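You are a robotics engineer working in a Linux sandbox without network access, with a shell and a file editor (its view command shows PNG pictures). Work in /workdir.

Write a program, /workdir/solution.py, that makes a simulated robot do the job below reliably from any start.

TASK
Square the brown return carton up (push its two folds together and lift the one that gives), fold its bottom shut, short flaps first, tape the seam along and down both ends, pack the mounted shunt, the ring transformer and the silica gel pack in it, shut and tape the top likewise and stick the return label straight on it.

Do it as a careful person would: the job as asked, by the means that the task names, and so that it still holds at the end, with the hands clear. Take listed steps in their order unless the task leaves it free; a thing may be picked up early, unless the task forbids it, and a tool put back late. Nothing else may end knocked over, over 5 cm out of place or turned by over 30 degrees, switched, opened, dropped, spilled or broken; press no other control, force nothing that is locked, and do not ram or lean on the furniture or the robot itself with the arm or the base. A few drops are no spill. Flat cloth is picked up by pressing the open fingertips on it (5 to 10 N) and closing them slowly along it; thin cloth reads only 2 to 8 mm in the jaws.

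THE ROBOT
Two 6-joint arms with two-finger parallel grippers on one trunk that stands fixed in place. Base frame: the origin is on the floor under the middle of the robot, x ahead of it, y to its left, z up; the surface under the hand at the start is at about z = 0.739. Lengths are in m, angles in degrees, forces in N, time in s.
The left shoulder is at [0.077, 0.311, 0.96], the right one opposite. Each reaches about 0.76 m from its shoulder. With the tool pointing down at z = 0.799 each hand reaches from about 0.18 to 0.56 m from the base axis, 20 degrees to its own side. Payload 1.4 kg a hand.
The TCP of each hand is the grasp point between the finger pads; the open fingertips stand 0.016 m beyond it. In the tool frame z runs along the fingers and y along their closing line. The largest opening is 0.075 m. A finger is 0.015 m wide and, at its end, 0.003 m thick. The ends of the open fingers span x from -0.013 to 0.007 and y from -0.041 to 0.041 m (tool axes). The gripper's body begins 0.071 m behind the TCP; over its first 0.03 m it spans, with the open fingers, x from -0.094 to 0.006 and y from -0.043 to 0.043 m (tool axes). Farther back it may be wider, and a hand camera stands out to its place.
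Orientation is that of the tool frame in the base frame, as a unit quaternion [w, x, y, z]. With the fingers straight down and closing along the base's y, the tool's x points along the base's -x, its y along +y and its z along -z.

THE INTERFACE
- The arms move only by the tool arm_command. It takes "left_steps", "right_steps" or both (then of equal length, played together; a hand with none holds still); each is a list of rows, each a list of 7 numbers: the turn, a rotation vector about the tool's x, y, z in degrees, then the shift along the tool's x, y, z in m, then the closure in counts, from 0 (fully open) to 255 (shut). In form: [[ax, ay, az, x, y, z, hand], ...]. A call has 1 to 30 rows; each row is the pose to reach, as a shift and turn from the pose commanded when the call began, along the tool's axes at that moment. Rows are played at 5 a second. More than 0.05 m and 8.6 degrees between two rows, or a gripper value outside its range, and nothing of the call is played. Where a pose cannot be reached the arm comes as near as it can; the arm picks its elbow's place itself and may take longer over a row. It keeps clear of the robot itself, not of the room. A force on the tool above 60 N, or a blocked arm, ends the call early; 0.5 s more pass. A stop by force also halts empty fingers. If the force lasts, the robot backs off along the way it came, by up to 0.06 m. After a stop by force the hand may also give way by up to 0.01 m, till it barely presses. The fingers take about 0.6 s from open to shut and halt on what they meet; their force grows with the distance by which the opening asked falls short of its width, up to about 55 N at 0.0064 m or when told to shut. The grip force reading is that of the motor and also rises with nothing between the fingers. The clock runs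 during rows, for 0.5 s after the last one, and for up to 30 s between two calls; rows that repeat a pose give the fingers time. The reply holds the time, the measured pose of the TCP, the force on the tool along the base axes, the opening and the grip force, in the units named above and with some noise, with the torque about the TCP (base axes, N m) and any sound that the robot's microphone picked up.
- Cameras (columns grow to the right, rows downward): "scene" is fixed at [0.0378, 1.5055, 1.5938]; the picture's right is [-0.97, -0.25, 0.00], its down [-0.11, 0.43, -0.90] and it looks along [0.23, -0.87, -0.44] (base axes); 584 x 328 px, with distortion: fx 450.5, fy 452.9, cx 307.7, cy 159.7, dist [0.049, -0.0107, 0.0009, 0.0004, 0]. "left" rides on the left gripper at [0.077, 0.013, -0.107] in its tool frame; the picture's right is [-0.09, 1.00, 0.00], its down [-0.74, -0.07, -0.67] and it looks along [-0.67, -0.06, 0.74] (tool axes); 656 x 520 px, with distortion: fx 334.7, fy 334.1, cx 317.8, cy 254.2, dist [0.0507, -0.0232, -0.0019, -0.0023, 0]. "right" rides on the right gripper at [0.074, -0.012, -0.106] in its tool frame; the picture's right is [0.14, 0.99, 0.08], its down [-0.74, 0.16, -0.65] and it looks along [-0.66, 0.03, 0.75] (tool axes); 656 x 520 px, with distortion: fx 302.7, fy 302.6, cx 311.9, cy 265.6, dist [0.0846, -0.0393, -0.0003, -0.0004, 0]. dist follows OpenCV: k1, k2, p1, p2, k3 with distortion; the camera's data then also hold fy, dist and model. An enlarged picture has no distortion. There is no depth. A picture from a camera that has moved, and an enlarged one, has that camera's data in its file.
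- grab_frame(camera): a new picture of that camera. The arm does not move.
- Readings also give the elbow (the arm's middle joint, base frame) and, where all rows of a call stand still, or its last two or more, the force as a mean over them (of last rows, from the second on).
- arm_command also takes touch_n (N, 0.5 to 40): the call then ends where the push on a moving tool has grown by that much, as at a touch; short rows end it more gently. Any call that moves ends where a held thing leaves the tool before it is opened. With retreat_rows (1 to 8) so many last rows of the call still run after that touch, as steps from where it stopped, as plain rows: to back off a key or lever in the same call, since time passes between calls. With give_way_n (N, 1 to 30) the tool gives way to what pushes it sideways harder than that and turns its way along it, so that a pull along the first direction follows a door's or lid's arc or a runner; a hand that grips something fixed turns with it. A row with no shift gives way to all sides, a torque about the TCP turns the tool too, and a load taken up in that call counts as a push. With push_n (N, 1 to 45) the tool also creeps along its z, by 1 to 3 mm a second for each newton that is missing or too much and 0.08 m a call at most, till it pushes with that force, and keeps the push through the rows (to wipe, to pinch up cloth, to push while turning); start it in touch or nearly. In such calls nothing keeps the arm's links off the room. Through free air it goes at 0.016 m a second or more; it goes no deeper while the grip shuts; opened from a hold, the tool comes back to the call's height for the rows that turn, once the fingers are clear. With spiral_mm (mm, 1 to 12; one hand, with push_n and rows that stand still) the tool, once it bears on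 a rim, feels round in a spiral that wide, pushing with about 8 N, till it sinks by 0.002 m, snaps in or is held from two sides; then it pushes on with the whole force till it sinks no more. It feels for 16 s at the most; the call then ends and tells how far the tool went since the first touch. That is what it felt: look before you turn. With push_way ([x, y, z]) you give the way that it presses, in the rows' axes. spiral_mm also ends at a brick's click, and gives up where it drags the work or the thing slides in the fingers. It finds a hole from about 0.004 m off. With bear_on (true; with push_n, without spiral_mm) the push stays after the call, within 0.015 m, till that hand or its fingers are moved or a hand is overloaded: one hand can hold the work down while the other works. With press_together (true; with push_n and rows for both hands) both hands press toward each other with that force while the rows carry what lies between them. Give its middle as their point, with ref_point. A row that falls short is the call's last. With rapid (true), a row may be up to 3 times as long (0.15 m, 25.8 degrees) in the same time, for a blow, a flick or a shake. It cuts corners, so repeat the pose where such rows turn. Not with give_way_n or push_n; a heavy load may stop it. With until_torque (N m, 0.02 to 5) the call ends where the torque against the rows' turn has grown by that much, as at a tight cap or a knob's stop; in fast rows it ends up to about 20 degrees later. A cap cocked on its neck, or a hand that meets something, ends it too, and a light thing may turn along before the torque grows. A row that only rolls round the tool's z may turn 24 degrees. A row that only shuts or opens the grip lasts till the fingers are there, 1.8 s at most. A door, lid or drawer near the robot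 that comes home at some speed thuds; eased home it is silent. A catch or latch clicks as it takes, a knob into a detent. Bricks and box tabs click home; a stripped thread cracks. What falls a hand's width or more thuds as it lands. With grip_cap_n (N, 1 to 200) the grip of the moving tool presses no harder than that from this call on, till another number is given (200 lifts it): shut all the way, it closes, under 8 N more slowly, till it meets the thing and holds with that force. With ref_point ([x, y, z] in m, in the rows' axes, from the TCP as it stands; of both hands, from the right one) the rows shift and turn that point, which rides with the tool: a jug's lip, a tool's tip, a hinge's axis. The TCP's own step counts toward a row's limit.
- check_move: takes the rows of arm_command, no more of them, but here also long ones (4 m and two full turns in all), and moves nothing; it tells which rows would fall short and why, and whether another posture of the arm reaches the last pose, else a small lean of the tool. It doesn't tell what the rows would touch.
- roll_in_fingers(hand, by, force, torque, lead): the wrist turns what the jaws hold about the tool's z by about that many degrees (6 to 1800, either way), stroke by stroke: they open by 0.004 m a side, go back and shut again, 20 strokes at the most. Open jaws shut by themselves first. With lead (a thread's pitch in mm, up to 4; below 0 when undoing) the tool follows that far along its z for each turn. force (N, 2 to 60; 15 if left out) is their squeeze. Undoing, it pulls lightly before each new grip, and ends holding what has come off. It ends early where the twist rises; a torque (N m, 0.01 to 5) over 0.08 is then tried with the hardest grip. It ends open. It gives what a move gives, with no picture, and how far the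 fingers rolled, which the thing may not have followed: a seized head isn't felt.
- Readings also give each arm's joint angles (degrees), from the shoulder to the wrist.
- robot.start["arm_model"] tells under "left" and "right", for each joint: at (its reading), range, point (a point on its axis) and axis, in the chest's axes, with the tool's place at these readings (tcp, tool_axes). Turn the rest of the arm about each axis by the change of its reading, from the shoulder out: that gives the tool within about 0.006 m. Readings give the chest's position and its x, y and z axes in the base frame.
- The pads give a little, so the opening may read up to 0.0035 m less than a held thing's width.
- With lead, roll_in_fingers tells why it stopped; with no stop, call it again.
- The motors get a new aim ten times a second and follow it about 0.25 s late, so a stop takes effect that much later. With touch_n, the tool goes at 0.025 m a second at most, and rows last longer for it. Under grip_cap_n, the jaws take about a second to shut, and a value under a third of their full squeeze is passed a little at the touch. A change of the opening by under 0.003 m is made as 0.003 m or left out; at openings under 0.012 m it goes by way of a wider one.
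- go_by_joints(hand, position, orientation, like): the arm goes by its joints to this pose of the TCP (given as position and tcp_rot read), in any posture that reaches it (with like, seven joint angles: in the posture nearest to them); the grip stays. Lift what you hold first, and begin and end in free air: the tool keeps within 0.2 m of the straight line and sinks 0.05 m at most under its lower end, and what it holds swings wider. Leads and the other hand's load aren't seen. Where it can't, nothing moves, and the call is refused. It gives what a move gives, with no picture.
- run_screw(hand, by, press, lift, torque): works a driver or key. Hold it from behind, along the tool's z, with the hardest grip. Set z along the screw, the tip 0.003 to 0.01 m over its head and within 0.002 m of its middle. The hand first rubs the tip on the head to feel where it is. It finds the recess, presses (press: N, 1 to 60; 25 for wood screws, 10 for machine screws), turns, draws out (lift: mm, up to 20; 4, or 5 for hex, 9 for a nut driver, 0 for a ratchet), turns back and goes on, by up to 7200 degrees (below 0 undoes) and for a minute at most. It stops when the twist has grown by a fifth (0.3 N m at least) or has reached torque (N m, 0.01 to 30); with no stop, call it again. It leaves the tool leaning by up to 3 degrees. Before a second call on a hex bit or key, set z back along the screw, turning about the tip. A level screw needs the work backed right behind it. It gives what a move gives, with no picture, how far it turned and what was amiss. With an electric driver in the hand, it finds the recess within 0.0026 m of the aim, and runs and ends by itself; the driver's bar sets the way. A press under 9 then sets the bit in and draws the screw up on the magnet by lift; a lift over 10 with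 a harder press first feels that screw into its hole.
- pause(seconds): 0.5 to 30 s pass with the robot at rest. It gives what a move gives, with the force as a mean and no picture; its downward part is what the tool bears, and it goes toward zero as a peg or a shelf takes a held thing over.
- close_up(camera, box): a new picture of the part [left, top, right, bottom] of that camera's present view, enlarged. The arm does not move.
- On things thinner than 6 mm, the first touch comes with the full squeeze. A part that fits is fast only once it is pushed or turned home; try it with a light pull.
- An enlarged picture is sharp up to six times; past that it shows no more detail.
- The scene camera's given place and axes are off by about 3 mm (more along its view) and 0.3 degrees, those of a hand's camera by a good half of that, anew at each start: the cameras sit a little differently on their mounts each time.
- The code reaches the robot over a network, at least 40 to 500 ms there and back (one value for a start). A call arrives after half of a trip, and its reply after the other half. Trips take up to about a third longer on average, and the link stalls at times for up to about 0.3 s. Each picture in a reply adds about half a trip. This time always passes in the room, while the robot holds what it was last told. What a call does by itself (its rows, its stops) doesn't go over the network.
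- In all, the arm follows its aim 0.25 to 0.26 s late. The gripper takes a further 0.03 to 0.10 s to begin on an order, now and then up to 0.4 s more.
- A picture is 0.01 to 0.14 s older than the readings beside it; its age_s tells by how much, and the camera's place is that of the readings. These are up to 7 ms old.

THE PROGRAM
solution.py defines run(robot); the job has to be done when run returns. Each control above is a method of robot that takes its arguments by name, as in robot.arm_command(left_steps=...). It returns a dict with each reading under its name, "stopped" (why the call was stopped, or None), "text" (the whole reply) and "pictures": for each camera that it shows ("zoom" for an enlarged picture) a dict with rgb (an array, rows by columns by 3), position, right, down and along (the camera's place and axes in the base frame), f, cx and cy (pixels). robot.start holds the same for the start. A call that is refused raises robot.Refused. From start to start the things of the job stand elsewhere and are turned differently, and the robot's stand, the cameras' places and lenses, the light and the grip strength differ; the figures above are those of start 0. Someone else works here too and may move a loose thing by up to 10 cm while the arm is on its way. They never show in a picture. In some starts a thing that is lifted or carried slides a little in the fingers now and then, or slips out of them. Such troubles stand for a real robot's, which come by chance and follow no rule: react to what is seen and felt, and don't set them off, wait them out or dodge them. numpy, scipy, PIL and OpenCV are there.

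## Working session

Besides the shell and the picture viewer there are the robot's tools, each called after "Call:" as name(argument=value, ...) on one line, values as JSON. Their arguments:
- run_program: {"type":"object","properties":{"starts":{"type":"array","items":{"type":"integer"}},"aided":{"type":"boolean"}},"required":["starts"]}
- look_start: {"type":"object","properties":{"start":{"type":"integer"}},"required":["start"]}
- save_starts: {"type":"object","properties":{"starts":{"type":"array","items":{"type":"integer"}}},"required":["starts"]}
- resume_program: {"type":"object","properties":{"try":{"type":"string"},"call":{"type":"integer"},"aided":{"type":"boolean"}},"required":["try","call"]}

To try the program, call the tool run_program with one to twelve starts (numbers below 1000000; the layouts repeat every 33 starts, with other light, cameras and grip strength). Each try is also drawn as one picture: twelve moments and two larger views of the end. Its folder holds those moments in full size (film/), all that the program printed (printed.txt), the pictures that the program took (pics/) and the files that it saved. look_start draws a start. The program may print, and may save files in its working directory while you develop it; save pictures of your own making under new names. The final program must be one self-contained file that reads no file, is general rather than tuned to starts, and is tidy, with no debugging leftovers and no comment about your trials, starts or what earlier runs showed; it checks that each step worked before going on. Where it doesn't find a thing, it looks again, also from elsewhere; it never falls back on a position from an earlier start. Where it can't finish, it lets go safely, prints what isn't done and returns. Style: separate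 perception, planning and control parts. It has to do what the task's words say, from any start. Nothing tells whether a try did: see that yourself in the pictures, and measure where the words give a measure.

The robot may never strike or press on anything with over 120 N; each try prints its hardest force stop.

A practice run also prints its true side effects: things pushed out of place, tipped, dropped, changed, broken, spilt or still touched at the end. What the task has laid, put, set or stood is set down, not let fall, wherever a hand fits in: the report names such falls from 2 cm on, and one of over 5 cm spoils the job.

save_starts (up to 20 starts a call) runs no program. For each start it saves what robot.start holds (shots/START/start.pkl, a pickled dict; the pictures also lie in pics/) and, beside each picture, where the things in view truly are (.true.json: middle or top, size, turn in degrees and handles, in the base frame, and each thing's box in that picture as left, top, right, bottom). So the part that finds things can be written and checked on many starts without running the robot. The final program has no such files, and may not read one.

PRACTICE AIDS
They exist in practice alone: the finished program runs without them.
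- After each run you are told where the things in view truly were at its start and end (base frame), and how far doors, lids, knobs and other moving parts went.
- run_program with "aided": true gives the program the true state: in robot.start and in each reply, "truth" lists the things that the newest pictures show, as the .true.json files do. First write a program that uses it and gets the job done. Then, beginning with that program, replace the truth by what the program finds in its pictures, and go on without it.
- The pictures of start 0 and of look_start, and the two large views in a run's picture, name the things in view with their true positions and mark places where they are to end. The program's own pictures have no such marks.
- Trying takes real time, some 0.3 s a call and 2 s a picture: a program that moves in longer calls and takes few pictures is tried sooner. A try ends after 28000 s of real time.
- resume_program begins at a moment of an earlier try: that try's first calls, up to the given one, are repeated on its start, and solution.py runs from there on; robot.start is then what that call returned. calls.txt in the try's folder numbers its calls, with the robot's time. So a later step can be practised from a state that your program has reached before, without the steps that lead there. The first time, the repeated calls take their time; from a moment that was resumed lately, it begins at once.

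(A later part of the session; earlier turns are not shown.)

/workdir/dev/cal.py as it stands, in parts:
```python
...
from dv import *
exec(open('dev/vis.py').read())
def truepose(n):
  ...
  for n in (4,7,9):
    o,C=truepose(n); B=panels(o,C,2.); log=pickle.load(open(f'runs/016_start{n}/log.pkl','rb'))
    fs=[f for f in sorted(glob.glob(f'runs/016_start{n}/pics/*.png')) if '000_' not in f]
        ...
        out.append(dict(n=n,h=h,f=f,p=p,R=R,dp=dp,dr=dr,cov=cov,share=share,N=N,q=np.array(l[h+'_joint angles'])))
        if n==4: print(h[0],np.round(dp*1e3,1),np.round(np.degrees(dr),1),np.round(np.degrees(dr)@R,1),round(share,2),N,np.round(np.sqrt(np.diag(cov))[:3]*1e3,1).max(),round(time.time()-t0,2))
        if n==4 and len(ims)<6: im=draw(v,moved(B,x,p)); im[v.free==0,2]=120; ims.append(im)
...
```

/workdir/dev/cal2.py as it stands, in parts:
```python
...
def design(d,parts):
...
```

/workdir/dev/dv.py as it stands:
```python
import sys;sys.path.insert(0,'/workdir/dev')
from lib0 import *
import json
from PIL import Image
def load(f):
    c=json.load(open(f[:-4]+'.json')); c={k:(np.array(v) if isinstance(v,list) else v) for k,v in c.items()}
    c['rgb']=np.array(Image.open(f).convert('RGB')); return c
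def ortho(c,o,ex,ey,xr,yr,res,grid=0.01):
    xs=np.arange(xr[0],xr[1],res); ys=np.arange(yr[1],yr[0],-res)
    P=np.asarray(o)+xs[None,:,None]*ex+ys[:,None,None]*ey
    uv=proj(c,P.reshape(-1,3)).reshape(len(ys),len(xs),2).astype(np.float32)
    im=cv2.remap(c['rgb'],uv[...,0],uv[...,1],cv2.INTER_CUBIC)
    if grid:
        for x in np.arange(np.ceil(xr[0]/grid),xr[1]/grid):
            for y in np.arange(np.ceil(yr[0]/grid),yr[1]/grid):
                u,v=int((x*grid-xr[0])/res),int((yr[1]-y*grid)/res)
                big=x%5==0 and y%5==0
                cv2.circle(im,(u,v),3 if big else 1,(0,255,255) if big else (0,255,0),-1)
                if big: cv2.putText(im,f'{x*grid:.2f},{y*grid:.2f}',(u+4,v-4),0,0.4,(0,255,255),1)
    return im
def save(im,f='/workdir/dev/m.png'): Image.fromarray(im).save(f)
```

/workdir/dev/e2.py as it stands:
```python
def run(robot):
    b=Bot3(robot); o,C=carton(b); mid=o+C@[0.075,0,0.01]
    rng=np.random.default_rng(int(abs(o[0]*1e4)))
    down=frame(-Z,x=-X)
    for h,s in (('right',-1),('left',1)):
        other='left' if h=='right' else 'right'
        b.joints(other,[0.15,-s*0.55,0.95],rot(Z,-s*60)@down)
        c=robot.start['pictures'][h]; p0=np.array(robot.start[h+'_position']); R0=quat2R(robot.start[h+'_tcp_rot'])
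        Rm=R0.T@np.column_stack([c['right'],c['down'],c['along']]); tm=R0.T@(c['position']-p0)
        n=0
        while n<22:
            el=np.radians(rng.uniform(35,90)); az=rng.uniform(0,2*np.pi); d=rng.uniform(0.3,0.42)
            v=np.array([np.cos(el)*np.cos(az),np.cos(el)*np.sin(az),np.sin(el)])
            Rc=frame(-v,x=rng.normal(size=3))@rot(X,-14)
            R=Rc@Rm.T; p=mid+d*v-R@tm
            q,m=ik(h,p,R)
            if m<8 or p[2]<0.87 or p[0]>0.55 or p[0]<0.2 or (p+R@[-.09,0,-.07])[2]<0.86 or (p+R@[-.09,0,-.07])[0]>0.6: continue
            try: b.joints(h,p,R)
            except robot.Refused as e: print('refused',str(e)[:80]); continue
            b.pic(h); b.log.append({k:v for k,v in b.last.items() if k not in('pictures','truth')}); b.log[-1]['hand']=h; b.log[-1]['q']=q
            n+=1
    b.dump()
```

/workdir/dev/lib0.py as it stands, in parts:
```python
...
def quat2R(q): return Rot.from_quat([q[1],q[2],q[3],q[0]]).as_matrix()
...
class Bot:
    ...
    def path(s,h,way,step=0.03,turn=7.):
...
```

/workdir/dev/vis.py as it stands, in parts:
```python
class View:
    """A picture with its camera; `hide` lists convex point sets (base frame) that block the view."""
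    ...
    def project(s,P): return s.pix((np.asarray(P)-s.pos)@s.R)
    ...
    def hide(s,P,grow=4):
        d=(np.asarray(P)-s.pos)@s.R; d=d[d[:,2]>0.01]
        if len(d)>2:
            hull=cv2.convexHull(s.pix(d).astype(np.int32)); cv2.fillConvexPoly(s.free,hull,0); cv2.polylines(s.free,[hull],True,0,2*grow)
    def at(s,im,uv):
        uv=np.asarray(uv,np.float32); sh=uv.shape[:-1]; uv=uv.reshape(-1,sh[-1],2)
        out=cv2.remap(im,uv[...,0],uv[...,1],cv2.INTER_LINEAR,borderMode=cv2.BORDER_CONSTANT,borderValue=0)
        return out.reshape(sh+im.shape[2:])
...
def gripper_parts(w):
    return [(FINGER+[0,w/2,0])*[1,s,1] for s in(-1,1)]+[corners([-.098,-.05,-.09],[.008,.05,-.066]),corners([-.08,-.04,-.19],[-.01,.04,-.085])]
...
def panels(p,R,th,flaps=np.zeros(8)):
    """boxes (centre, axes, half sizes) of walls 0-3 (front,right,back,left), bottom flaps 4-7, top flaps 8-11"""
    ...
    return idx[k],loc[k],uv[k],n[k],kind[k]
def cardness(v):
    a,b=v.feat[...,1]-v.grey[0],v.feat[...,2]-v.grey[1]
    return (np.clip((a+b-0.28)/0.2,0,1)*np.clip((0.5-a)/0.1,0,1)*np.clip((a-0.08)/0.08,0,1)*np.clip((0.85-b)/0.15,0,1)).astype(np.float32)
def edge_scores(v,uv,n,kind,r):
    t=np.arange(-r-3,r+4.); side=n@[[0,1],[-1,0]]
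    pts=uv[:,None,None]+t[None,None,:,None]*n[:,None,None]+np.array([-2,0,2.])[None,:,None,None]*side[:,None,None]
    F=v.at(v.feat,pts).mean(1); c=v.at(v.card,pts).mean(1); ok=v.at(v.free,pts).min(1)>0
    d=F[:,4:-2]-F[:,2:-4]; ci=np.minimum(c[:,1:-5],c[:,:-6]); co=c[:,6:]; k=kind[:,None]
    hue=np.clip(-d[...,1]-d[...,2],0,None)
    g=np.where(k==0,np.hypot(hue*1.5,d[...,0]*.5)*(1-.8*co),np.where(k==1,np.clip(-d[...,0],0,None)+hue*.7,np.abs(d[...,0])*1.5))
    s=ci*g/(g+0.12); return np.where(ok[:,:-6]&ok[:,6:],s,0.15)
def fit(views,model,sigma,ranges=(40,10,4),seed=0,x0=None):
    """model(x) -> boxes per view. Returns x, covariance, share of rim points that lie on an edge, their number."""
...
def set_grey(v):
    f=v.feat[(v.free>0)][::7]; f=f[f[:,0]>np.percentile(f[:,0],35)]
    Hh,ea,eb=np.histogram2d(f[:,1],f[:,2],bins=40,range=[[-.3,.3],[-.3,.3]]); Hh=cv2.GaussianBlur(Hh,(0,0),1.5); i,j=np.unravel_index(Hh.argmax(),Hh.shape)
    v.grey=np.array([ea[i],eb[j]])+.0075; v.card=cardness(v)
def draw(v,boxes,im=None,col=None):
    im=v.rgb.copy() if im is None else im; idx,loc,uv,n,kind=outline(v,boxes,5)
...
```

```bash
cd /workdir; python3 - <<'E'
import sys,pickle,glob; sys.path.insert(0,'dev')
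from cal import *
D=pickle.load(open('dev/cal.pkl','rb'))
for n in (4,7,9):
  for h in('left','right'): print(n,h,np.round([d['share'] for d in D if d['n']==n and d['h']==h],1))
# colour statistics: carton vs table around it, all saved starts
for n in range(33):
    try: o,C=truepose(n)
    except KeyError: continue
    s=''
    for h in('scene','left','right'):
        v=View(load(f'shots/{n}/pics/000_{h}.png'))
        if h!='scene':
            st=pickle.load(open(f'shots/{n}/start.pkl','rb'))
            for P in gripper_parts(.075): v.hide(st[h+'_position']+P@quat2R(st[h+'_tcp_rot']).T)
        set_grey(v)
        g=np.stack(np.meshgrid(np.linspace(-.07,.22,20),np.linspace(-.09,.09,15),[.01]),-1).reshape(-1,3); uv=v.project(o+g@C.T)
        k=v.at(v.free,uv[None])[0]>0; f=v.at(v.feat,uv[None])[0][k]; f=f[f[:,1]+f[:,2]-v.grey.sum()>.2]
        s+=f' | {h[0]} grey {v.grey[0]:5.2f} {v.grey[1]:5.2f} '+(f'card {np.median(f[:,1])-v.grey[0]:4.2f} {np.median(f[:,2])-v.grey[1]:4.2f} L{np.median(f[:,0]):3.1f}' if len(f)>30 else ' '*19)
    print(f'{n:2d}'+s)
E
```

```text
4 left [0.9 0.8 0.9 1.  0.8 1.  0.9 1.  1.  0.9 0.9 1.  1.  1.  0.9 0.8 0.9 1.  0.8 1.  0.9 0.8]
4 right [1.  1.  1.  0.9 0.9 1.  1.  1.  0.9 1.  1.  1.  0.9 1.  1.  1.  1.  1.  1.  0.9 0.9 0.9]
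7 left [0.2 0.4 0.  0.  0.2 0.2 0.1 0.  0.3 0.1 0.2 0.  0.2 0.2 0.  0.2 0.3 0.2 0.2 0.1 0.  0. ]
7 right [0.4 0.6 0.6 0.8 0.6 1.  0.5 0.8 0.5 0.6 0.9 0.9 0.9 0.8 0.9 0.7 0.9 0.5 0.8 0.9 0.6 0.9]
9 left [0.9 1.  0.9 1.  1.  0.9 0.9 1.  1.  0.9 0.9 1.  0.9 1.  0.9 1.  1.  0.9 1.  0.9 1.  0.9]
9 right [1.  0.9 1.  0.9 1.  1.  1.  1.  1.  1.  1.  1.  1.  1.  0.9 0.9 0.9 1.  0.9 1.  0.9 0.9]
 0 | s grey -0.02  0.14 card 0.19 0.27 L5.1 | l grey  0.08  0.07 card 0.17 0.21 L5.1 | r grey  0.02  0.11 card 0.20 0.24 L4.9
 1 | s grey  0.10 -0.05 card 0.19 0.34 L4.9 | l grey  0.01 -0.02 card 0.21 0.28 L4.9 | r grey  0.05 -0.02 card 0.17 0.30 L4.9
 2 | s grey  0.01  0.08 card 0.22 0.30 L5.0 | l grey  0.02  0.02 card 0.21 0.27 L4.9 | r grey  0.02  0.05 card 0.24 0.31 L4.9
 3 | s grey -0.01  0.11 card 0.18 0.32 L5.2 | l grey  0.05  0.10 card 0.25 0.31 L5.0 | r grey  0.05  0.16 card 0.21 0.32 L5.2
 4 | s grey  0.07  0.13 card 0.21 0.31 L5.2 | l grey  0.04  0.08 card 0.20 0.31 L5.2 | r grey -0.05  0.08 card 0.20 0.34 L5.0
 5 | s grey  0.02  0.02 card 0.20 0.22 L4.9 | l grey  0.14  0.10 card 0.23 0.26 L4.9 | r grey  0.08  0.05 card 0.17 0.25 L5.2
 7 | s grey  0.11  0.07 card 0.15 0.21 L5.0 | l grey  0.10  0.02 card 0.15 0.24 L5.1 | r grey  0.05 -0.01 card 0.17 0.27 L4.9
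 8 | s grey -0.10  0.02 card 0.17 0.39 L5.1 | l grey  0.07  0.04 card 0.15 0.30 L5.1 | r grey  0.14  0.20 card 0.17 0.37 L5.1
 9 | s grey  0.01 -0.01 card 0.19 0.25 L5.0 | l grey  0.07  0.02 card 0.21 0.32 L5.0 | r grey  0.01  0.10 card 0.21 0.38 L4.9
10 | s grey -0.02  0.02 card 0.18 0.35 L5.2 | l grey -0.01  0.10 card 0.16 0.32 L5.1 | r grey  0.02 -0.02 card 0.17 0.36 L4.9
12 | s grey  0.05  0.10 card 0.18 0.29 L5.1 | l grey -0.02  0.08 card 0.16 0.26 L4.9 | r grey  0.04  0.02 card 0.17 0.29 L4.9
13 | s grey  0.07 -0.01 card 0.17 0.22 L4.9 | l grey -0.02  0.01 card 0.18 0.23 L5.1 | r grey  0.02  0.04 card 0.18 0.22 L4.9
14 | s grey  0.04  0.02 card 0.21 0.30 L5.1 | l grey -0.04  0.05 card 0.25 0.32 L4.9 | r grey -0.05  0.02 card 0.21 0.33 L4.9
15 | s grey -0.02  0.04 card 0.17 0.30 L5.1 | l grey  0.08  0.02 card 0.15 0.29 L5.0 | r grey  0.08 -0.01 card 0.17 0.35 L5.1
16 | s grey  0.04 -0.02 card 0.21 0.27 L5.0 | l grey  0.07  0.05 card 0.22 0.25 L5.1 | r grey -0.01  0.11 card 0.21 0.25 L5.0
17 | s grey  0.01  0.05 card 0.17 0.30 L5.1 | l grey -0.10  0.10 card 0.20 0.37 L5.1 | r grey  0.05  0.11 card 0.20 0.30 L5.1
18 | s grey  0.08  0.01 card 0.17 0.29 L4.9 | l grey  0.13  0.04 card 0.19 0.31 L5.0 | r grey  0.10  0.07 card 0.18 0.25 L5.1
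19 | s grey  0.04  0.10 card 0.22 0.31 L4.9 | l grey -0.01  0.13 card 0.24 0.26 L5.0 | r grey  0.04  0.04 card 0.21 0.31 L4.9
20 | s grey  0.01  0.08 card 0.19 0.30 L5.0 | l grey  0.02  0.01 card 0.16 0.37 L5.0 | r grey  0.14  0.08 card 0.14 0.31 L4.9
21 | s grey -0.07  0.10 card 0.21 0.26 L4.9 | l grey  0.02  0.08 card 0.22 0.33 L4.8 | r grey  0.10  0.07 card 0.21 0.34 L5.0
22 | s grey -0.02  0.01 card 0.19 0.27 L5.0 | l grey -0.07  0.05 card 0.20 0.23 L5.1 | r grey  0.04  0.05 card 0.21 0.30 L5.0
23 | s grey  0.04  0.05 card 0.18 0.35 L4.9 | l grey  0.04  0.04 card 0.21 0.37 L5.0 | r grey  0.08  0.01 card 0.19 0.35 L4.9
24 | s grey  0.07  0.01 card 0.20 0.31 L5.1 | l grey -0.05  0.14 card 0.16 0.33 L5.1 | r grey -0.04 -0.02 card 0.16 0.29 L5.1
25 | s grey  0.07 -0.07 card 0.19 0.27 L5.1 | l grey -0.02  0.07                     | r grey  0.02 -0.04 card 0.22 0.27 L4.9
26 | s grey  0.08  0.14 card 0.16 0.30 L5.2 | l grey  0.02  0.23 card 0.20 0.29 L5.0 | r grey  0.05  0.05 card 0.19 0.22 L5.1
28 | s grey  0.01 -0.01 card 0.19 0.26 L5.0 | l grey -0.02  0.07 card 0.21 0.21 L4.9 | r grey  0.04 -0.01 card 0.22 0.25 L4.9
29 | s grey  0.02  0.04 card 0.19 0.23 L5.1 | l grey  0.07  0.04 card 0.21 0.21 L4.9 | r grey  0.02  0.07 card 0.19 0.24 L4.6
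30 | s grey  0.04  0.10 card 0.18 0.26 L5.0 | l grey  0.11  0.07 card 0.19 0.26 L5.0 | r grey  0.04  0.01 card 0.17 0.26 L5.0
31 | s grey  0.05  0.01 card 0.15 0.27 L5.0 | l grey  0.02  0.08 card 0.17 0.31 L5.0 | r grey  0.04  0.10 card 0.15 0.26 L4.9
32 | s grey  0.01  0.08 card 0.17 0.34 L4.9 | l grey  0.10 -0.04 card 0.17 0.34 L5.0 | r grey  0.02  0.05 card 0.16 0.30 L4.8
```

```bash
cd /workdir; python3 - <<'E'
s=open('dev/vis.py').read()
a=s.index('def cardness'); b=s.index('def edge_scores')
s=s[:a]+'''def cardness(v):
    d=v.tint; c=v.feat[...,1:]-v.grey; t=c@d/(d@d); off=c@[d[1],-d[0]]/np.linalg.norm(d)
    return (np.clip((t-.4)/.3,0,1)*np.clip((1.9-t)/.3,0,1)*np.clip((.16-np.abs(off))/.06,0,1)).astype(np.float32)
'''+s[b:]
s=s.replace("v.grey=np.array([ea[i],eb[j]])+.0075; v.card=cardness(v)","""v.grey=np.array([ea[i],eb[j]])+.0075
    c=f[:,1:]-v.grey; c=c[(c[:,0]>.1)&(c[:,0]<.3)&(c[:,1]>.15)&(c[:,1]<.45)]; v.tint=np.median(c,0) if len(c)>100 else np.array([.19,.29]); v.card=cardness(v)""")
open('dev/vis.py','w').write(s)
s=open('dev/cal.py').read().replace("if n==4: print","if 0: print"); open('dev/cal.py','w').write(s)
E
python3 dev/cal.py; python3 dev/cal2.py | tail -20
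```

```text
    4 left 22 [-0.3  1.7 -1.4  2.1  1.2 -6.4]
    4 right 22 [ 0.5 -1.9  1.9 -2.  -0.1  2.5]
    7 left 21 [ 1.7 -0.9  0.6 -0.9  4.2  2.2]
    7 right 22 [-0.1  0.5 -1.3  2.7  2.2  0.4]
    9 left 22 [-1.3 -2.8  2.3 -0.2 -2.2 -0.5]
    9 right 22 [ 0.7  0.8 -1.3  1.4  3.1  0.9]
['off'] rms mm [2.8 3.6 2.9] deg [0.55 0.55 0.44]
['off', 'toolp'] rms mm [2.  2.1 2.2] deg [0.53 0.57 0.44]
['off', 'basep'] rms mm [2.4 2.2 2.2] deg [0.54 0.51 0.42]
['off', 'sag'] rms mm [2.5 3.2 2.1] deg [0.54 0.52 0.44]
['off', 'gain'] rms mm [2.3 2.2 2. ] deg [0.46 0.48 0.42]
    4 left 22 [-0.  -0.7  1.2  2.3  1.2 -6.2 -3.4 -1.6  1.3  8.4 -4.6 -3.4  0.  -0.2  1.5  1.5]
    4 right 22 [-0.2 -0.8 -0.7 -2.9 -0.2  2.  -0.9 -1.9 -5.2 -9.5  0.7  3.   0.1  0.3  0.5  2.2]
    7 left 21 [ 1.2 -1.   1.4 -0.4  4.2  1.7 -1.6 -0.7 -4.7 -3.7 -2.8 -5.6  0.  -0.3  0.6  1. ]
    7 right 22 [ 0.1  0.5  0.6  0.9  2.3  0.6  3.7 -0.9 -7.7  7.2  4.6  1.6 -0.   0.   0.5  1.1]
    9 left 22 [-0.9 -0.5  0.5 -0.  -2.1 -0.2  3.5  1.4 -5.8 -5.8  4.1 -4.3 -0.  -0.2  0.2 -0.7]
    9 right 22 [ 0.7 -0.5 -0.2  0.9  3.1  1.  -1.1 -1.1 -0.1  3.6  2.3  0.1  0.   0.   0.8  1.1]
['off', 'sag', 'toolp', 'basep'] rms mm [1.5 1.4 1.7] deg [0.44 0.47 0.43]
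['off', 'sag', 'tool', 'base'] rms mm [1.3 1.3 1.2] deg [0.37 0.4  0.42]
['off', 'sag', 'tool', 'base', 'gain'] rms mm [1.3 1.3 1.1] deg [0.32 0.36 0.31]
```

```bash
cd /workdir
sed -i 's/            b.pic(h); b.log/            b.note(robot.pause(seconds=1.0)); b.pic(h); b.log/; s/while n<22/while n<26/; s/p\[2\]<0.87/p[2]<0.9/' dev/e2.py; cat dev/lib0.py dev/e2.py > solution.py
```

```text
(no output)
```

Call:
run_program(starts=[4,7])

```text
start 4: the program crashed; ended at 0 s after 0 calls; force stops 0; side effects: none; picture: runs/017_start4/film.png
truly, at the start (base frame, m): brown return carton middle [0.449, 0.084, 0.747], turned -79.0 degrees; mounted shunt middle [0.529, 0.278, 0.76], turned 79.0 degrees; brown return carton inside top [0.4, 0.074, 0.823], turned -79.0 degrees; ring transformer middle [0.458, 0.356, 0.762], turned 175.0 degrees; silica gel pack middle [0.72, 0.2, 0.759], turned 60.0 degrees; return label middle [0.582, -0.502, 0.82], turned -98.0 degrees; brown return carton left bottom flap middle [0.354, 0.101, 0.753], turned to 0.0 degrees (shut 90.0, open 0.0); brown return carton left wall middle [0.442, 0.118, 0.753], turned to 2.0 degrees (shut 90.0, open 0.0); brown return carton back bottom flap middle [0.386, -0.082, 0.756], turned to 0.0 degrees (shut 90.0, open 0.0); brown return carton front bottom flap middle [0.357, 0.065, 0.747], turned to 0.0 degrees (shut 90.0, open 0.0); brown return carton left top flap middle [0.53, 0.136, 0.753], turned to 0.0 degrees (shut 90.0, open 0.0); brown return carton back wall middle [0.478, -0.063, 0.756], turned to 178.0 degrees (shut 90.0, open 0.0); brown return carton front top flap middle [0.541, 0.103, 0.747], turned to 0.0 degrees (shut 90.0, open 0.0); red tape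 gun middle [0.418, -0.29, 0.774], turned 10.0 degrees; brown return carton back top flap middle [0.57, -0.044, 0.756], turned to 0.0 degrees (shut 90.0, open 0.0)
truly, at the end (base frame, m): brown return carton middle [0.449, 0.084, 0.747], turned -79.0 degrees; mounted shunt middle [0.529, 0.278, 0.76], turned 79.0 degrees; brown return carton inside top [0.4, 0.074, 0.823], turned -79.0 degrees; ring transformer middle [0.458, 0.356, 0.762], turned 175.0 degrees; silica gel pack middle [0.72, 0.2, 0.759], turned 60.0 degrees; return label middle [0.582, -0.502, 0.82], turned -98.0 degrees; brown return carton left bottom flap middle [0.354, 0.101, 0.753], turned to 0.0 degrees (shut 90.0, open 0.0); brown return carton left wall middle [0.442, 0.118, 0.753], turned to 2.0 degrees (shut 90.0, open 0.0); brown return carton back bottom flap middle [0.386, -0.082, 0.756], turned to 0.0 degrees (shut 90.0, open 0.0); brown return carton front bottom flap middle [0.357, 0.065, 0.747], turned to 0.0 degrees (shut 90.0, open 0.0); brown return carton left top flap middle [0.53, 0.136, 0.753], turned to 0.0 degrees (shut 90.0, open 0.0); brown return carton back wall middle [0.478, -0.063, 0.756], turned to 178.0 degrees (shut 90.0, open 0.0); brown return carton front top flap middle [0.541, 0.103, 0.747], turned to 0.0 degrees (shut 90.0, open 0.0); red tape gun middle [0.418, -0.29, 0.774], turned 10.0 degrees; brown return carton back top flap middle [0.57, -0.044, 0.756], turned to 0.0 degrees (shut 90.0, open 0.0)
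truly, parts that move: brown return carton left bottom flap turns from 90 (shut) to 0 (open) degrees: 0 at the start, 0 to 0 on the way, 0 at the end; brown return carton left wall turns from 90 (shut) to 0 (open) degrees: 2 at the start, 2 to 2 on the way, 2 at the end; brown return carton back bottom flap turns from 90 (shut) to 0 (open) degrees: 0 at the start, 0 to 0 on the way, 0 at the end; brown return carton front bottom flap turns from 90 (shut) to 0 (open) degrees: 0 at the start, 0 to 0 on the way, 0 at the end; brown return carton left top flap turns from 90 (shut) to 0 (open) degrees: 0 at the start, 0 to 0 on the way, 0 at the end; brown return carton back wall turns from 90 (shut) to 0 (open) degrees: 178 at the start, 178 to 178 on the way, 178 at the end; brown return carton front top flap turns from 90 (shut) to 0 (open) degrees: 0 at the start, 0 to 0 on the way, 0 at the end; brown return carton back top flap turns from 90 (shut) to 0 (open) degrees: 0 at the start, 0 to 0 on the way, 0 at the end
Traceback (most recent call last):
  File "solution.py", line 210, in run
    b=Bot3(robot); o,C=carton(b); mid=o+C@[0.075,0,0.01]
                       ~~~~~~^^^
  File "solution.py", line 117, in carton
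    T=b.truth['brown return carton']; return np.array(T['centre']),rot(Z,T['yaw'])
      ~~~~~~~^^^^^^^^^^^^^^^^^^^^^^^
KeyError: 'brown return carton'

start 7: the program crashed; ended at 0 s after 0 calls; force stops 0; side effects: none; picture: runs/017_start7/film.png
truly, at the start (base frame, m): brown return carton middle [0.359, 0.082, 0.746], turned -66.0 degrees; mounted shunt middle [0.357, 0.334, 0.761], turned 25.0 degrees; brown return carton inside top [0.313, 0.062, 0.823], turned -66.0 degrees; ring transformer middle [0.493, 0.416, 0.763], turned 19.0 degrees; silica gel pack middle [0.317, 0.413, 0.759], turned 34.0 degrees; return label middle [0.566, -0.429, 0.819], turned -83.0 degrees; brown return carton back bottom flap middle [0.334, -0.093, 0.755], turned to 0.0 degrees (shut 90.0, open 0.0); brown return carton front bottom flap middle [0.273, 0.044, 0.746], turned to 0.0 degrees (shut 90.0, open 0.0); brown return carton left bottom flap middle [0.262, 0.077, 0.753], turned to 0.0 degrees (shut 90.0, open 0.0); brown return carton left wall middle [0.344, 0.114, 0.753], turned to 2.0 degrees (shut 90.0, open 0.0); brown return carton back wall middle [0.42, -0.055, 0.755], turned to 178.0 degrees (shut 90.0, open 0.0); brown return carton left top flap middle [0.427, 0.151, 0.753], turned to 0.0 degrees (shut 90.0, open 0.0); brown return carton front top flap middle [0.444, 0.12, 0.746], turned to 0.0 degrees (shut 90.0, open 0.0); brown return carton back top flap middle [0.505, -0.017, 0.755], turned to 0.0 degrees (shut 90.0, open 0.0); red tape gun middle [0.456, -0.259, 0.773], turned 57.0 degrees; leaflet middle [0.713, 0.185, 0.877], turned -85.0 degrees
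truly, at the end (base frame, m): brown return carton middle [0.359, 0.082, 0.746], turned -66.0 degrees; mounted shunt middle [0.357, 0.334, 0.761], turned 25.0 degrees; brown return carton inside top [0.313, 0.062, 0.823], turned -66.0 degrees; ring transformer middle [0.493, 0.416, 0.763], turned 19.0 degrees; silica gel pack middle [0.317, 0.413, 0.759], turned 34.0 degrees; return label middle [0.566, -0.429, 0.819], turned -83.0 degrees; brown return carton back bottom flap middle [0.334, -0.093, 0.755], turned to 0.0 degrees (shut 90.0, open 0.0); brown return carton front bottom flap middle [0.273, 0.044, 0.746], turned to 0.0 degrees (shut 90.0, open 0.0); brown return carton left bottom flap middle [0.262, 0.077, 0.753], turned to 0.0 degrees (shut 90.0, open 0.0); brown return carton left wall middle [0.344, 0.114, 0.753], turned to 2.0 degrees (shut 90.0, open 0.0); brown return carton back wall middle [0.42, -0.055, 0.755], turned to 178.0 degrees (shut 90.0, open 0.0); brown return carton left top flap middle [0.427, 0.151, 0.753], turned to 0.0 degrees (shut 90.0, open 0.0); brown return carton front top flap middle [0.444, 0.12, 0.746], turned to 0.0 degrees (shut 90.0, open 0.0); brown return carton back top flap middle [0.505, -0.017, 0.755], turned to 0.0 degrees (shut 90.0, open 0.0); red tape gun middle [0.456, -0.259, 0.773], turned 57.0 degrees; leaflet middle [0.713, 0.185, 0.877], turned -85.0 degrees
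truly, parts that move: brown return carton back bottom flap turns from 90 (shut) to 0 (open) degrees: 0 at the start, 0 to 0 on the way, 0 at the end; brown return carton front bottom flap turns from 90 (shut) to 0 (open) degrees: 0 at the start, 0 to 0 on the way, 0 at the end; brown return carton left bottom flap turns from 90 (shut) to 0 (open) degrees: 0 at the start, 0 to 0 on the way, 0 at the end; brown return carton left wall turns from 90 (shut) to 0 (open) degrees: 2 at the start, 2 to 2 on the way, 2 at the end; brown return carton back wall turns from 90 (shut) to 0 (open) degrees: 178 at the start, 178 to 178 on the way, 178 at the end; brown return carton left top flap turns from 90 (shut) to 0 (open) degrees: 0 at the start, 0 to 0 on the way, 0 at the end; brown return carton front top flap turns from 90 (shut) to 0 (open) degrees: 0 at the start, 0 to 0 on the way, 0 at the end; brown return carton back top flap turns from 90 (shut) to 0 (open) degrees: 0 at the start, 0 to 0 on the way, 0 at the end
Traceback (most recent call last):
  File "solution.py", line 210, in run
    b=Bot3(robot); o,C=carton(b); mid=o+C@[0.075,0,0.01]
                       ~~~~~~^^^
  File "solution.py", line 117, in carton
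    T=b.truth['brown return carton']; return np.array(T['centre']),rot(Z,T['yaw'])
      ~~~~~~~^^^^^^^^^^^^^^^^^^^^^^^
KeyError: 'brown return carton'
```

Call:
run_program(starts=[4,7], aided=true)

```text
start 4: the program ran to its end; ended at 197 s after 158 calls; force stops 0; side effects: none; picture: runs/018_start4/film.png
truly, at the start (base frame, m): brown return carton middle [0.449, 0.084, 0.747], turned -79.0 degrees; mounted shunt middle [0.529, 0.278, 0.76], turned 79.0 degrees; brown return carton inside top [0.4, 0.074, 0.823], turned -79.0 degrees; ring transformer middle [0.458, 0.356, 0.762], turned 175.0 degrees; silica gel pack middle [0.72, 0.2, 0.759], turned 60.0 degrees; return label middle [0.582, -0.502, 0.82], turned -98.0 degrees; brown return carton left bottom flap middle [0.354, 0.101, 0.753], turned to 0.0 degrees (shut 90.0, open 0.0); brown return carton left wall middle [0.442, 0.118, 0.753], turned to 2.0 degrees (shut 90.0, open 0.0); brown return carton back bottom flap middle [0.386, -0.082, 0.756], turned to 0.0 degrees (shut 90.0, open 0.0); brown return carton front bottom flap middle [0.357, 0.065, 0.747], turned to 0.0 degrees (shut 90.0, open 0.0); brown return carton left top flap middle [0.53, 0.136, 0.753], turned to 0.0 degrees (shut 90.0, open 0.0); brown return carton back wall middle [0.478, -0.063, 0.756], turned to 178.0 degrees (shut 90.0, open 0.0); brown return carton front top flap middle [0.541, 0.103, 0.747], turned to 0.0 degrees (shut 90.0, open 0.0); red tape gun middle [0.418, -0.29, 0.774], turned 10.0 degrees; brown return carton back top flap middle [0.57, -0.044, 0.756], turned to 0.0 degrees (shut 90.0, open 0.0)
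truly, at the end (base frame, m): brown return carton middle [0.449, 0.084, 0.747], turned -79.0 degrees; mounted shunt middle [0.529, 0.278, 0.76], turned 79.0 degrees; brown return carton inside top [0.4, 0.074, 0.823], turned -79.0 degrees; ring transformer middle [0.458, 0.356, 0.762], turned 175.0 degrees; silica gel pack middle [0.72, 0.2, 0.759], turned 60.0 degrees; return label middle [0.582, -0.502, 0.82], turned -98.0 degrees; brown return carton left top flap middle [0.53, 0.136, 0.753], turned to 0.0 degrees (shut 90.0, open 0.0); brown return carton left wall middle [0.442, 0.118, 0.753], turned to 2.0 degrees (shut 90.0, open 0.0); brown return carton front top flap middle [0.541, 0.103, 0.747], turned to 0.0 degrees (shut 90.0, open 0.0); brown return carton left bottom flap middle [0.354, 0.101, 0.753], turned to 0.0 degrees (shut 90.0, open 0.0); brown return carton back top flap middle [0.57, -0.044, 0.756], turned to 0.0 degrees (shut 90.0, open 0.0); brown return carton back wall middle [0.478, -0.063, 0.756], turned to 178.0 degrees (shut 90.0, open 0.0); brown return carton front bottom flap middle [0.357, 0.065, 0.747], turned to 0.0 degrees (shut 90.0, open 0.0); brown return carton back bottom flap middle [0.386, -0.082, 0.756], turned to 0.0 degrees (shut 90.0, open 0.0); leaflet middle [0.784, -0.096, 0.877], turned -102.0 degrees; red tape gun middle [0.418, -0.29, 0.774], turned 10.0 degrees
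truly, parts that move: brown return carton left bottom flap turns from 90 (shut) to 0 (open) degrees: 0 at the start, 0 to 0 on the way, 0 at the end; brown return carton left wall turns from 90 (shut) to 0 (open) degrees: 2 at the start, 2 to 2 on the way, 2 at the end; brown return carton back bottom flap turns from 90 (shut) to 0 (open) degrees: 0 at the start, 0 to 0 on the way, 0 at the end; brown return carton front bottom flap turns from 90 (shut) to 0 (open) degrees: 0 at the start, 0 to 0 on the way, 0 at the end; brown return carton left top flap turns from 90 (shut) to 0 (open) degrees: 0 at the start, 0 to 0 on the way, 0 at the end; brown return carton back wall turns from 90 (shut) to 0 (open) degrees: 178 at the start, 178 to 178 on the way, 178 at the end; brown return carton front top flap turns from 90 (shut) to 0 (open) degrees: 0 at the start, 0 to 0 on the way, 0 at the end; brown return carton back top flap turns from 90 (shut) to 0 (open) degrees: 0 at the start, 0 to 0 on the way, 0 at the end

start 7: the program ran to its end; ended at 166 s after 159 calls; force stops 0; side effects: none; picture: runs/018_start7/film.png
truly, at the start (base frame, m): brown return carton middle [0.359, 0.082, 0.746], turned -66.0 degrees; mounted shunt middle [0.357, 0.334, 0.761], turned 25.0 degrees; brown return carton inside top [0.313, 0.062, 0.823], turned -66.0 degrees; ring transformer middle [0.493, 0.416, 0.763], turned 19.0 degrees; silica gel pack middle [0.317, 0.413, 0.759], turned 34.0 degrees; return label middle [0.566, -0.429, 0.819], turned -83.0 degrees; brown return carton back bottom flap middle [0.334, -0.093, 0.755], turned to 0.0 degrees (shut 90.0, open 0.0); brown return carton front bottom flap middle [0.273, 0.044, 0.746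], turned to 0.0 degrees (shut 90.0, open 0.0); brown return carton left bottom flap middle [0.262, 0.077, 0.753], turned to 0.0 degrees (shut 90.0, open 0.0); brown return carton left wall middle [0.344, 0.114, 0.753], turned to 2.0 degrees (shut 90.0, open 0.0); brown return carton back wall middle [0.42, -0.055, 0.755], turned to 178.0 degrees (shut 90.0, open 0.0); brown return carton left top flap middle [0.427, 0.151, 0.753], turned to 0.0 degrees (shut 90.0, open 0.0); brown return carton front top flap middle [0.444, 0.12, 0.746], turned to 0.0 degrees (shut 90.0, open 0.0); brown return carton back top flap middle [0.505, -0.017, 0.755], turned to 0.0 degrees (shut 90.0, open 0.0); red tape gun middle [0.456, -0.259, 0.773], turned 57.0 degrees; leaflet middle [0.713, 0.185, 0.877], turned -85.0 degrees
truly, at the end (base frame, m): mounted shunt middle [0.357, 0.334, 0.761], turned 25.0 degrees; brown return carton inside top [0.313, 0.062, 0.823], turned -66.0 degrees; ring transformer middle [0.493, 0.416, 0.763], turned 19.0 degrees; silica gel pack middle [0.317, 0.413, 0.759], turned 34.0 degrees; return label middle [0.566, -0.429, 0.819], turned -83.0 degrees; brown return carton left wall middle [0.344, 0.114, 0.753], turned to 2.0 degrees (shut 90.0, open 0.0); brown return carton left top flap middle [0.427, 0.151, 0.753], turned to 0.0 degrees (shut 90.0, open 0.0); brown return carton left bottom flap middle [0.262, 0.077, 0.753], turned to 0.0 degrees (shut 90.0, open 0.0); brown return carton front top flap middle [0.444, 0.12, 0.746], turned to 0.0 degrees (shut 90.0, open 0.0); brown return carton front bottom flap middle [0.273, 0.044, 0.746], turned to 0.0 degrees (shut 90.0, open 0.0); brown return carton back wall middle [0.42, -0.055,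 0.755], turned to 178.0 degrees (shut 90.0, open 0.0); brown return carton back top flap middle [0.505, -0.017, 0.755], turned to 0.0 degrees (shut 90.0, open 0.0); brown return carton back bottom flap middle [0.334, -0.093, 0.755], turned to 0.0 degrees (shut 90.0, open 0.0); leaflet middle [0.713, 0.185, 0.877], turned -85.0 degrees; red tape gun middle [0.456, -0.259, 0.773], turned 57.0 degrees
truly, parts that move: brown return carton back bottom flap turns from 90 (shut) to 0 (open) degrees: 0 at the start, 0 to 0 on the way, 0 at the end; brown return carton front bottom flap turns from 90 (shut) to 0 (open) degrees: 0 at the start, 0 to 0 on the way, 0 at the end; brown return carton left bottom flap turns from 90 (shut) to 0 (open) degrees: 0 at the start, 0 to 0 on the way, 0 at the end; brown return carton left wall turns from 90 (shut) to 0 (open) degrees: 2 at the start, 2 to 2 on the way, 2 at the end; brown return carton back wall turns from 90 (shut) to 0 (open) degrees: 178 at the start, 178 to 178 on the way, 178 at the end; brown return carton left top flap turns from 90 (shut) to 0 (open) degrees: 0 at the start, 0 to 0 on the way, 0 at the end; brown return carton front top flap turns from 90 (shut) to 0 (open) degrees: 0 at the start, 0 to 0 on the way, 0 at the end; brown return carton back top flap turns from 90 (shut) to 0 (open) degrees: 0 at the start, 0 to 0 on the way, 0 at the end
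refused it found no way there; nothing moved
```

```bash
cd /workdir; sed -i 's/for n in (4,7,9)/for n in (4,7)/; s/016_start/018_start/g' dev/cal.py dev/cal2.py; python3 dev/cal.py; python3 dev/cal2.py | tail -22
```

```text
moving [0.2 0.1 0.1 0.1 0.2 0.1 0.1 0.1 0.1 0.1 0.  0.1 0.2 0.  0.1 0.1 0.1 0.1 0.1 0.2 0.1 0.1 0.2 0.1 0.2 0.1 0.1 0.1 0.1 0.2 0.2 0.1 0.1 0.2 0.2 0.2 0.1 0.2 0.2
 0.2 0.1 0.1 0.2 0.2]
    4 left 26 [-0.4  2.  -2.1  2.7  1.  -6.5]
    4 right 26 [ 0.6 -1.7  1.4 -1.6 -0.2  2.6]
    7 left 24 [ 1.6 -0.9  0.4 -0.6  4.1  2.1]
    7 right 26 [-0.1  0.4 -1.3  2.7  2.2  0.4]
['off'] rms mm [3.1 3.4 2.7] deg [0.39 0.52 0.25]
['off', 'toolp'] rms mm [2.7 2.2 2.1] deg [0.35 0.58 0.24]
['off', 'basep'] rms mm [2.4 2.  2. ] deg [0.32 0.43 0.23]
['off', 'sag'] rms mm [2.7 3.  2.1] deg [0.48 0.52 0.27]
['off', 'gain'] rms mm [2.4 2.4 1.9] deg [0.4  0.49 0.35]
    4 left 26 [ 0.2 -0.9  0.7  3.1  1.2 -6.  -3.  -1.3 -0.2 11.4 -4.1 -5.8  0.  -0.1  0.6  0.3]
    4 right 26 [ -0.6  -0.3   0.1  -2.5  -0.2   1.5  -0.9  -1.7  -2.7 -12.    1.6   4.4   0.1  -0.    0.7   1.1]
    7 left 24 [ 1.1 -0.8  0.5 -0.3  4.2  1.6 -1.9 -0.8 -2.9 -4.7 -1.7 -3.7  0.  -0.2  0.6  0.3]
    7 right 26 [ 0.   0.1 -0.5  1.3  2.2  0.5  2.7 -1.3 -6.4  6.4  5.2  1.7  0.   0.3  0.3  0.1]
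['off', 'sag', 'toolp', 'basep'] rms mm [1.8 1.2 1.6] deg [0.3  0.43 0.22]
['off', 'sag', 'tool', 'base'] rms mm [1.5 1.  1. ] deg [0.16 0.36 0.17]
['off', 'sag', 'tool', 'base', 'gain'] rms mm [1.5 1.  1. ] deg [0.16 0.35 0.16]
```

```bash
cd /workdir; cat > dev/cal3.py <<'E'
import sys; sys.path.insert(0,'dev')
from cal2 import *
import cal2
for n in(4,7):
    log=pickle.load(open(f'runs/018_start{n}/log.pkl','rb'))
    for d,l in zip([d for d in D if d['n']==n],log): d['lag']=l['q']-d['qq']
def des(d,parts):
    M=[design(d,parts)]; J=d['J']
    if 'lag' in parts: M.append(J*d['lag'])
    if 'play' in parts: M.append((J*np.tanh(d['tau']/.1))[:,3:5])
    if 'sin2' in parts: M.append(np.hstack([J*np.sin(2*np.radians(d['qq'])),J*np.cos(2*np.radians(d['qq']))]))
    return np.hstack(M)
B=['off','sag','toolp','basep']
for parts in (['off','toolp','sag'],B,B+['tool'],B+['base'],B+['lag'],B+['play'],B+['sin'],B+['sin2'],B+['lag','play','tool']):
    res=[];loo=[]
    for n in (4,7):
        for h in ('left','right'):
            S=[d for d in D if d['n']==n and d['h']==h and d['share']>.75]
            Wt=[np.linalg.cholesky(np.linalg.inv(d['cov']*2+np.diag([.001**2]*3+[.003**2]*3))).T for d in S]
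            As=[w@des(d,parts) for d,w in zip(S,Wt)]; ys=[w@d['e'] for d,w in zip(S,Wt)]
            def sol(k):
                A=np.vstack([As[i] for i in k]); y=np.concatenate([ys[i] for i in k]); return np.linalg.solve(A.T@A+np.eye(A.shape[1])*.03,A.T@y)
            x=sol(range(len(S)))
            if len(parts)==7 or parts==B+['lag']: print('   ',n,h,np.round(x,1))
            loo+=[S[i]['e']-des(S[i],parts)@sol([j for j in range(len(S)) if j!=i]) for i in range(len(S))]
    r=np.array(loo); print(parts,'loo mm',np.round(r[:,:3].std(0)*1e3,1),'deg',np.round(np.degrees(r[:,3:].std(0)),2))
print('meas sd',np.round(np.median([np.sqrt(np.diag(d['cov'])) for d in D],0)*[1e3,1e3,1e3,57,57,57],2))
E
python3 dev/cal3.py | tail -19
```

```text
['off', 'toolp', 'sag'] loo mm [2.6 2.1 1.9] deg [0.41 0.59 0.25]
['off', 'sag', 'toolp', 'basep'] loo mm [2.  1.5 1.7] deg [0.32 0.46 0.24]
['off', 'sag', 'toolp', 'basep', 'tool'] loo mm [2.  1.3 1.6] deg [0.22 0.46 0.19]
['off', 'sag', 'toolp', 'basep', 'base'] loo mm [1.8 1.4 1.1] deg [0.28 0.42 0.22]
    4 left [ 0.2 -0.8  0.5  3.   1.2 -5.9 -3.5 -1.2  1.1 10.9 -3.3 -3.7  0.  -0.1  0.6 -0.1 -0.7 -0.1 -0.1 -0.1 -0.1 -0.1]
    4 right [ -0.5  -0.6   0.6  -2.4  -0.2   1.6  -1.3  -2.   -3.  -10.9   1.7   3.1   0.1  -0.1   0.8   0.7  -0.5  -0.   -0.1  -0.   -0.1   0. ]
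    7 left [ 1.  -1.   0.5 -0.6  4.2  1.6 -2.3 -1.  -2.3 -4.6 -2.1 -2.   0.1 -0.1  0.6  0.2 -0.8 -0.1 -0.1 -0.1 -0.1 -0.1]
    7 right [-0.  -0.  -0.3  1.3  2.2  0.5  2.1 -1.4 -5.   6.   4.8  2.7  0.   0.2  0.4 -0.4 -0.5 -0.1 -0.1 -0.1 -0.2  0. ]
['off', 'sag', 'toolp', 'basep', 'lag'] loo mm [1.9 1.2 1.7] deg [0.32 0.44 0.22]
['off', 'sag', 'toolp', 'basep', 'play'] loo mm [2.  1.4 1.7] deg [0.31 0.46 0.23]
['off', 'sag', 'toolp', 'basep', 'sin'] loo mm [2.  1.4 1.7] deg [0.32 0.45 0.22]
['off', 'sag', 'toolp', 'basep', 'sin2'] loo mm [1.9 1.4 1.7] deg [0.32 0.43 0.22]
    4 left [ 0.2 -0.8  0.6  3.   1.1 -3.1 -1.7  0.5  0.6 -0.  -0.   2.8 -1.7  0.5  0.6 10.8 -3.3 -3.8  0.  -0.1  0.4 -0.7 -0.7 -0.1 -0.1 -0.1 -0.1 -0.1  0.1  0.1]
    4 right [ -1.1  -0.4   0.3  -1.7  -0.5   0.4   0.1  -0.5  -3.2   0.3  -0.6   0.8   0.1  -0.5  -3.2 -11.7   5.4  -0.5   0.1  -0.1   0.5  -0.9  -0.5  -0.   -0.1  -0.
  -0.1  -0.   -0.3   0.1]
    7 left [ 0.9 -0.8  1.2 -0.6  4.2  1.  -0.8 -0.7 -1.7 -0.1 -0.3 -0.5 -0.8 -0.7 -1.7 -4.4 -2.9 -2.6  0.  -0.3  0.1 -1.2 -0.6 -0.1 -0.1 -0.  -0.1 -0.1  0.2  0.2]
    7 right [-0.2  0.1 -0.2  1.5  2.1  0.   1.8 -0.3 -3.9  0.2 -0.5  0.3  1.8 -0.3 -3.9  6.3  6.5 -0.2  0.   0.2 -0.2 -2.1 -0.7 -0.1 -0.  -0.1 -0.1  0.   0.2  0.2]
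['off', 'sag', 'toolp', 'basep', 'lag', 'play', 'tool'] loo mm [1.9 1.1 1.5] deg [0.21 0.44 0.17]
meas sd [1.12 0.89 0.77 0.2  0.27 0.11]
```

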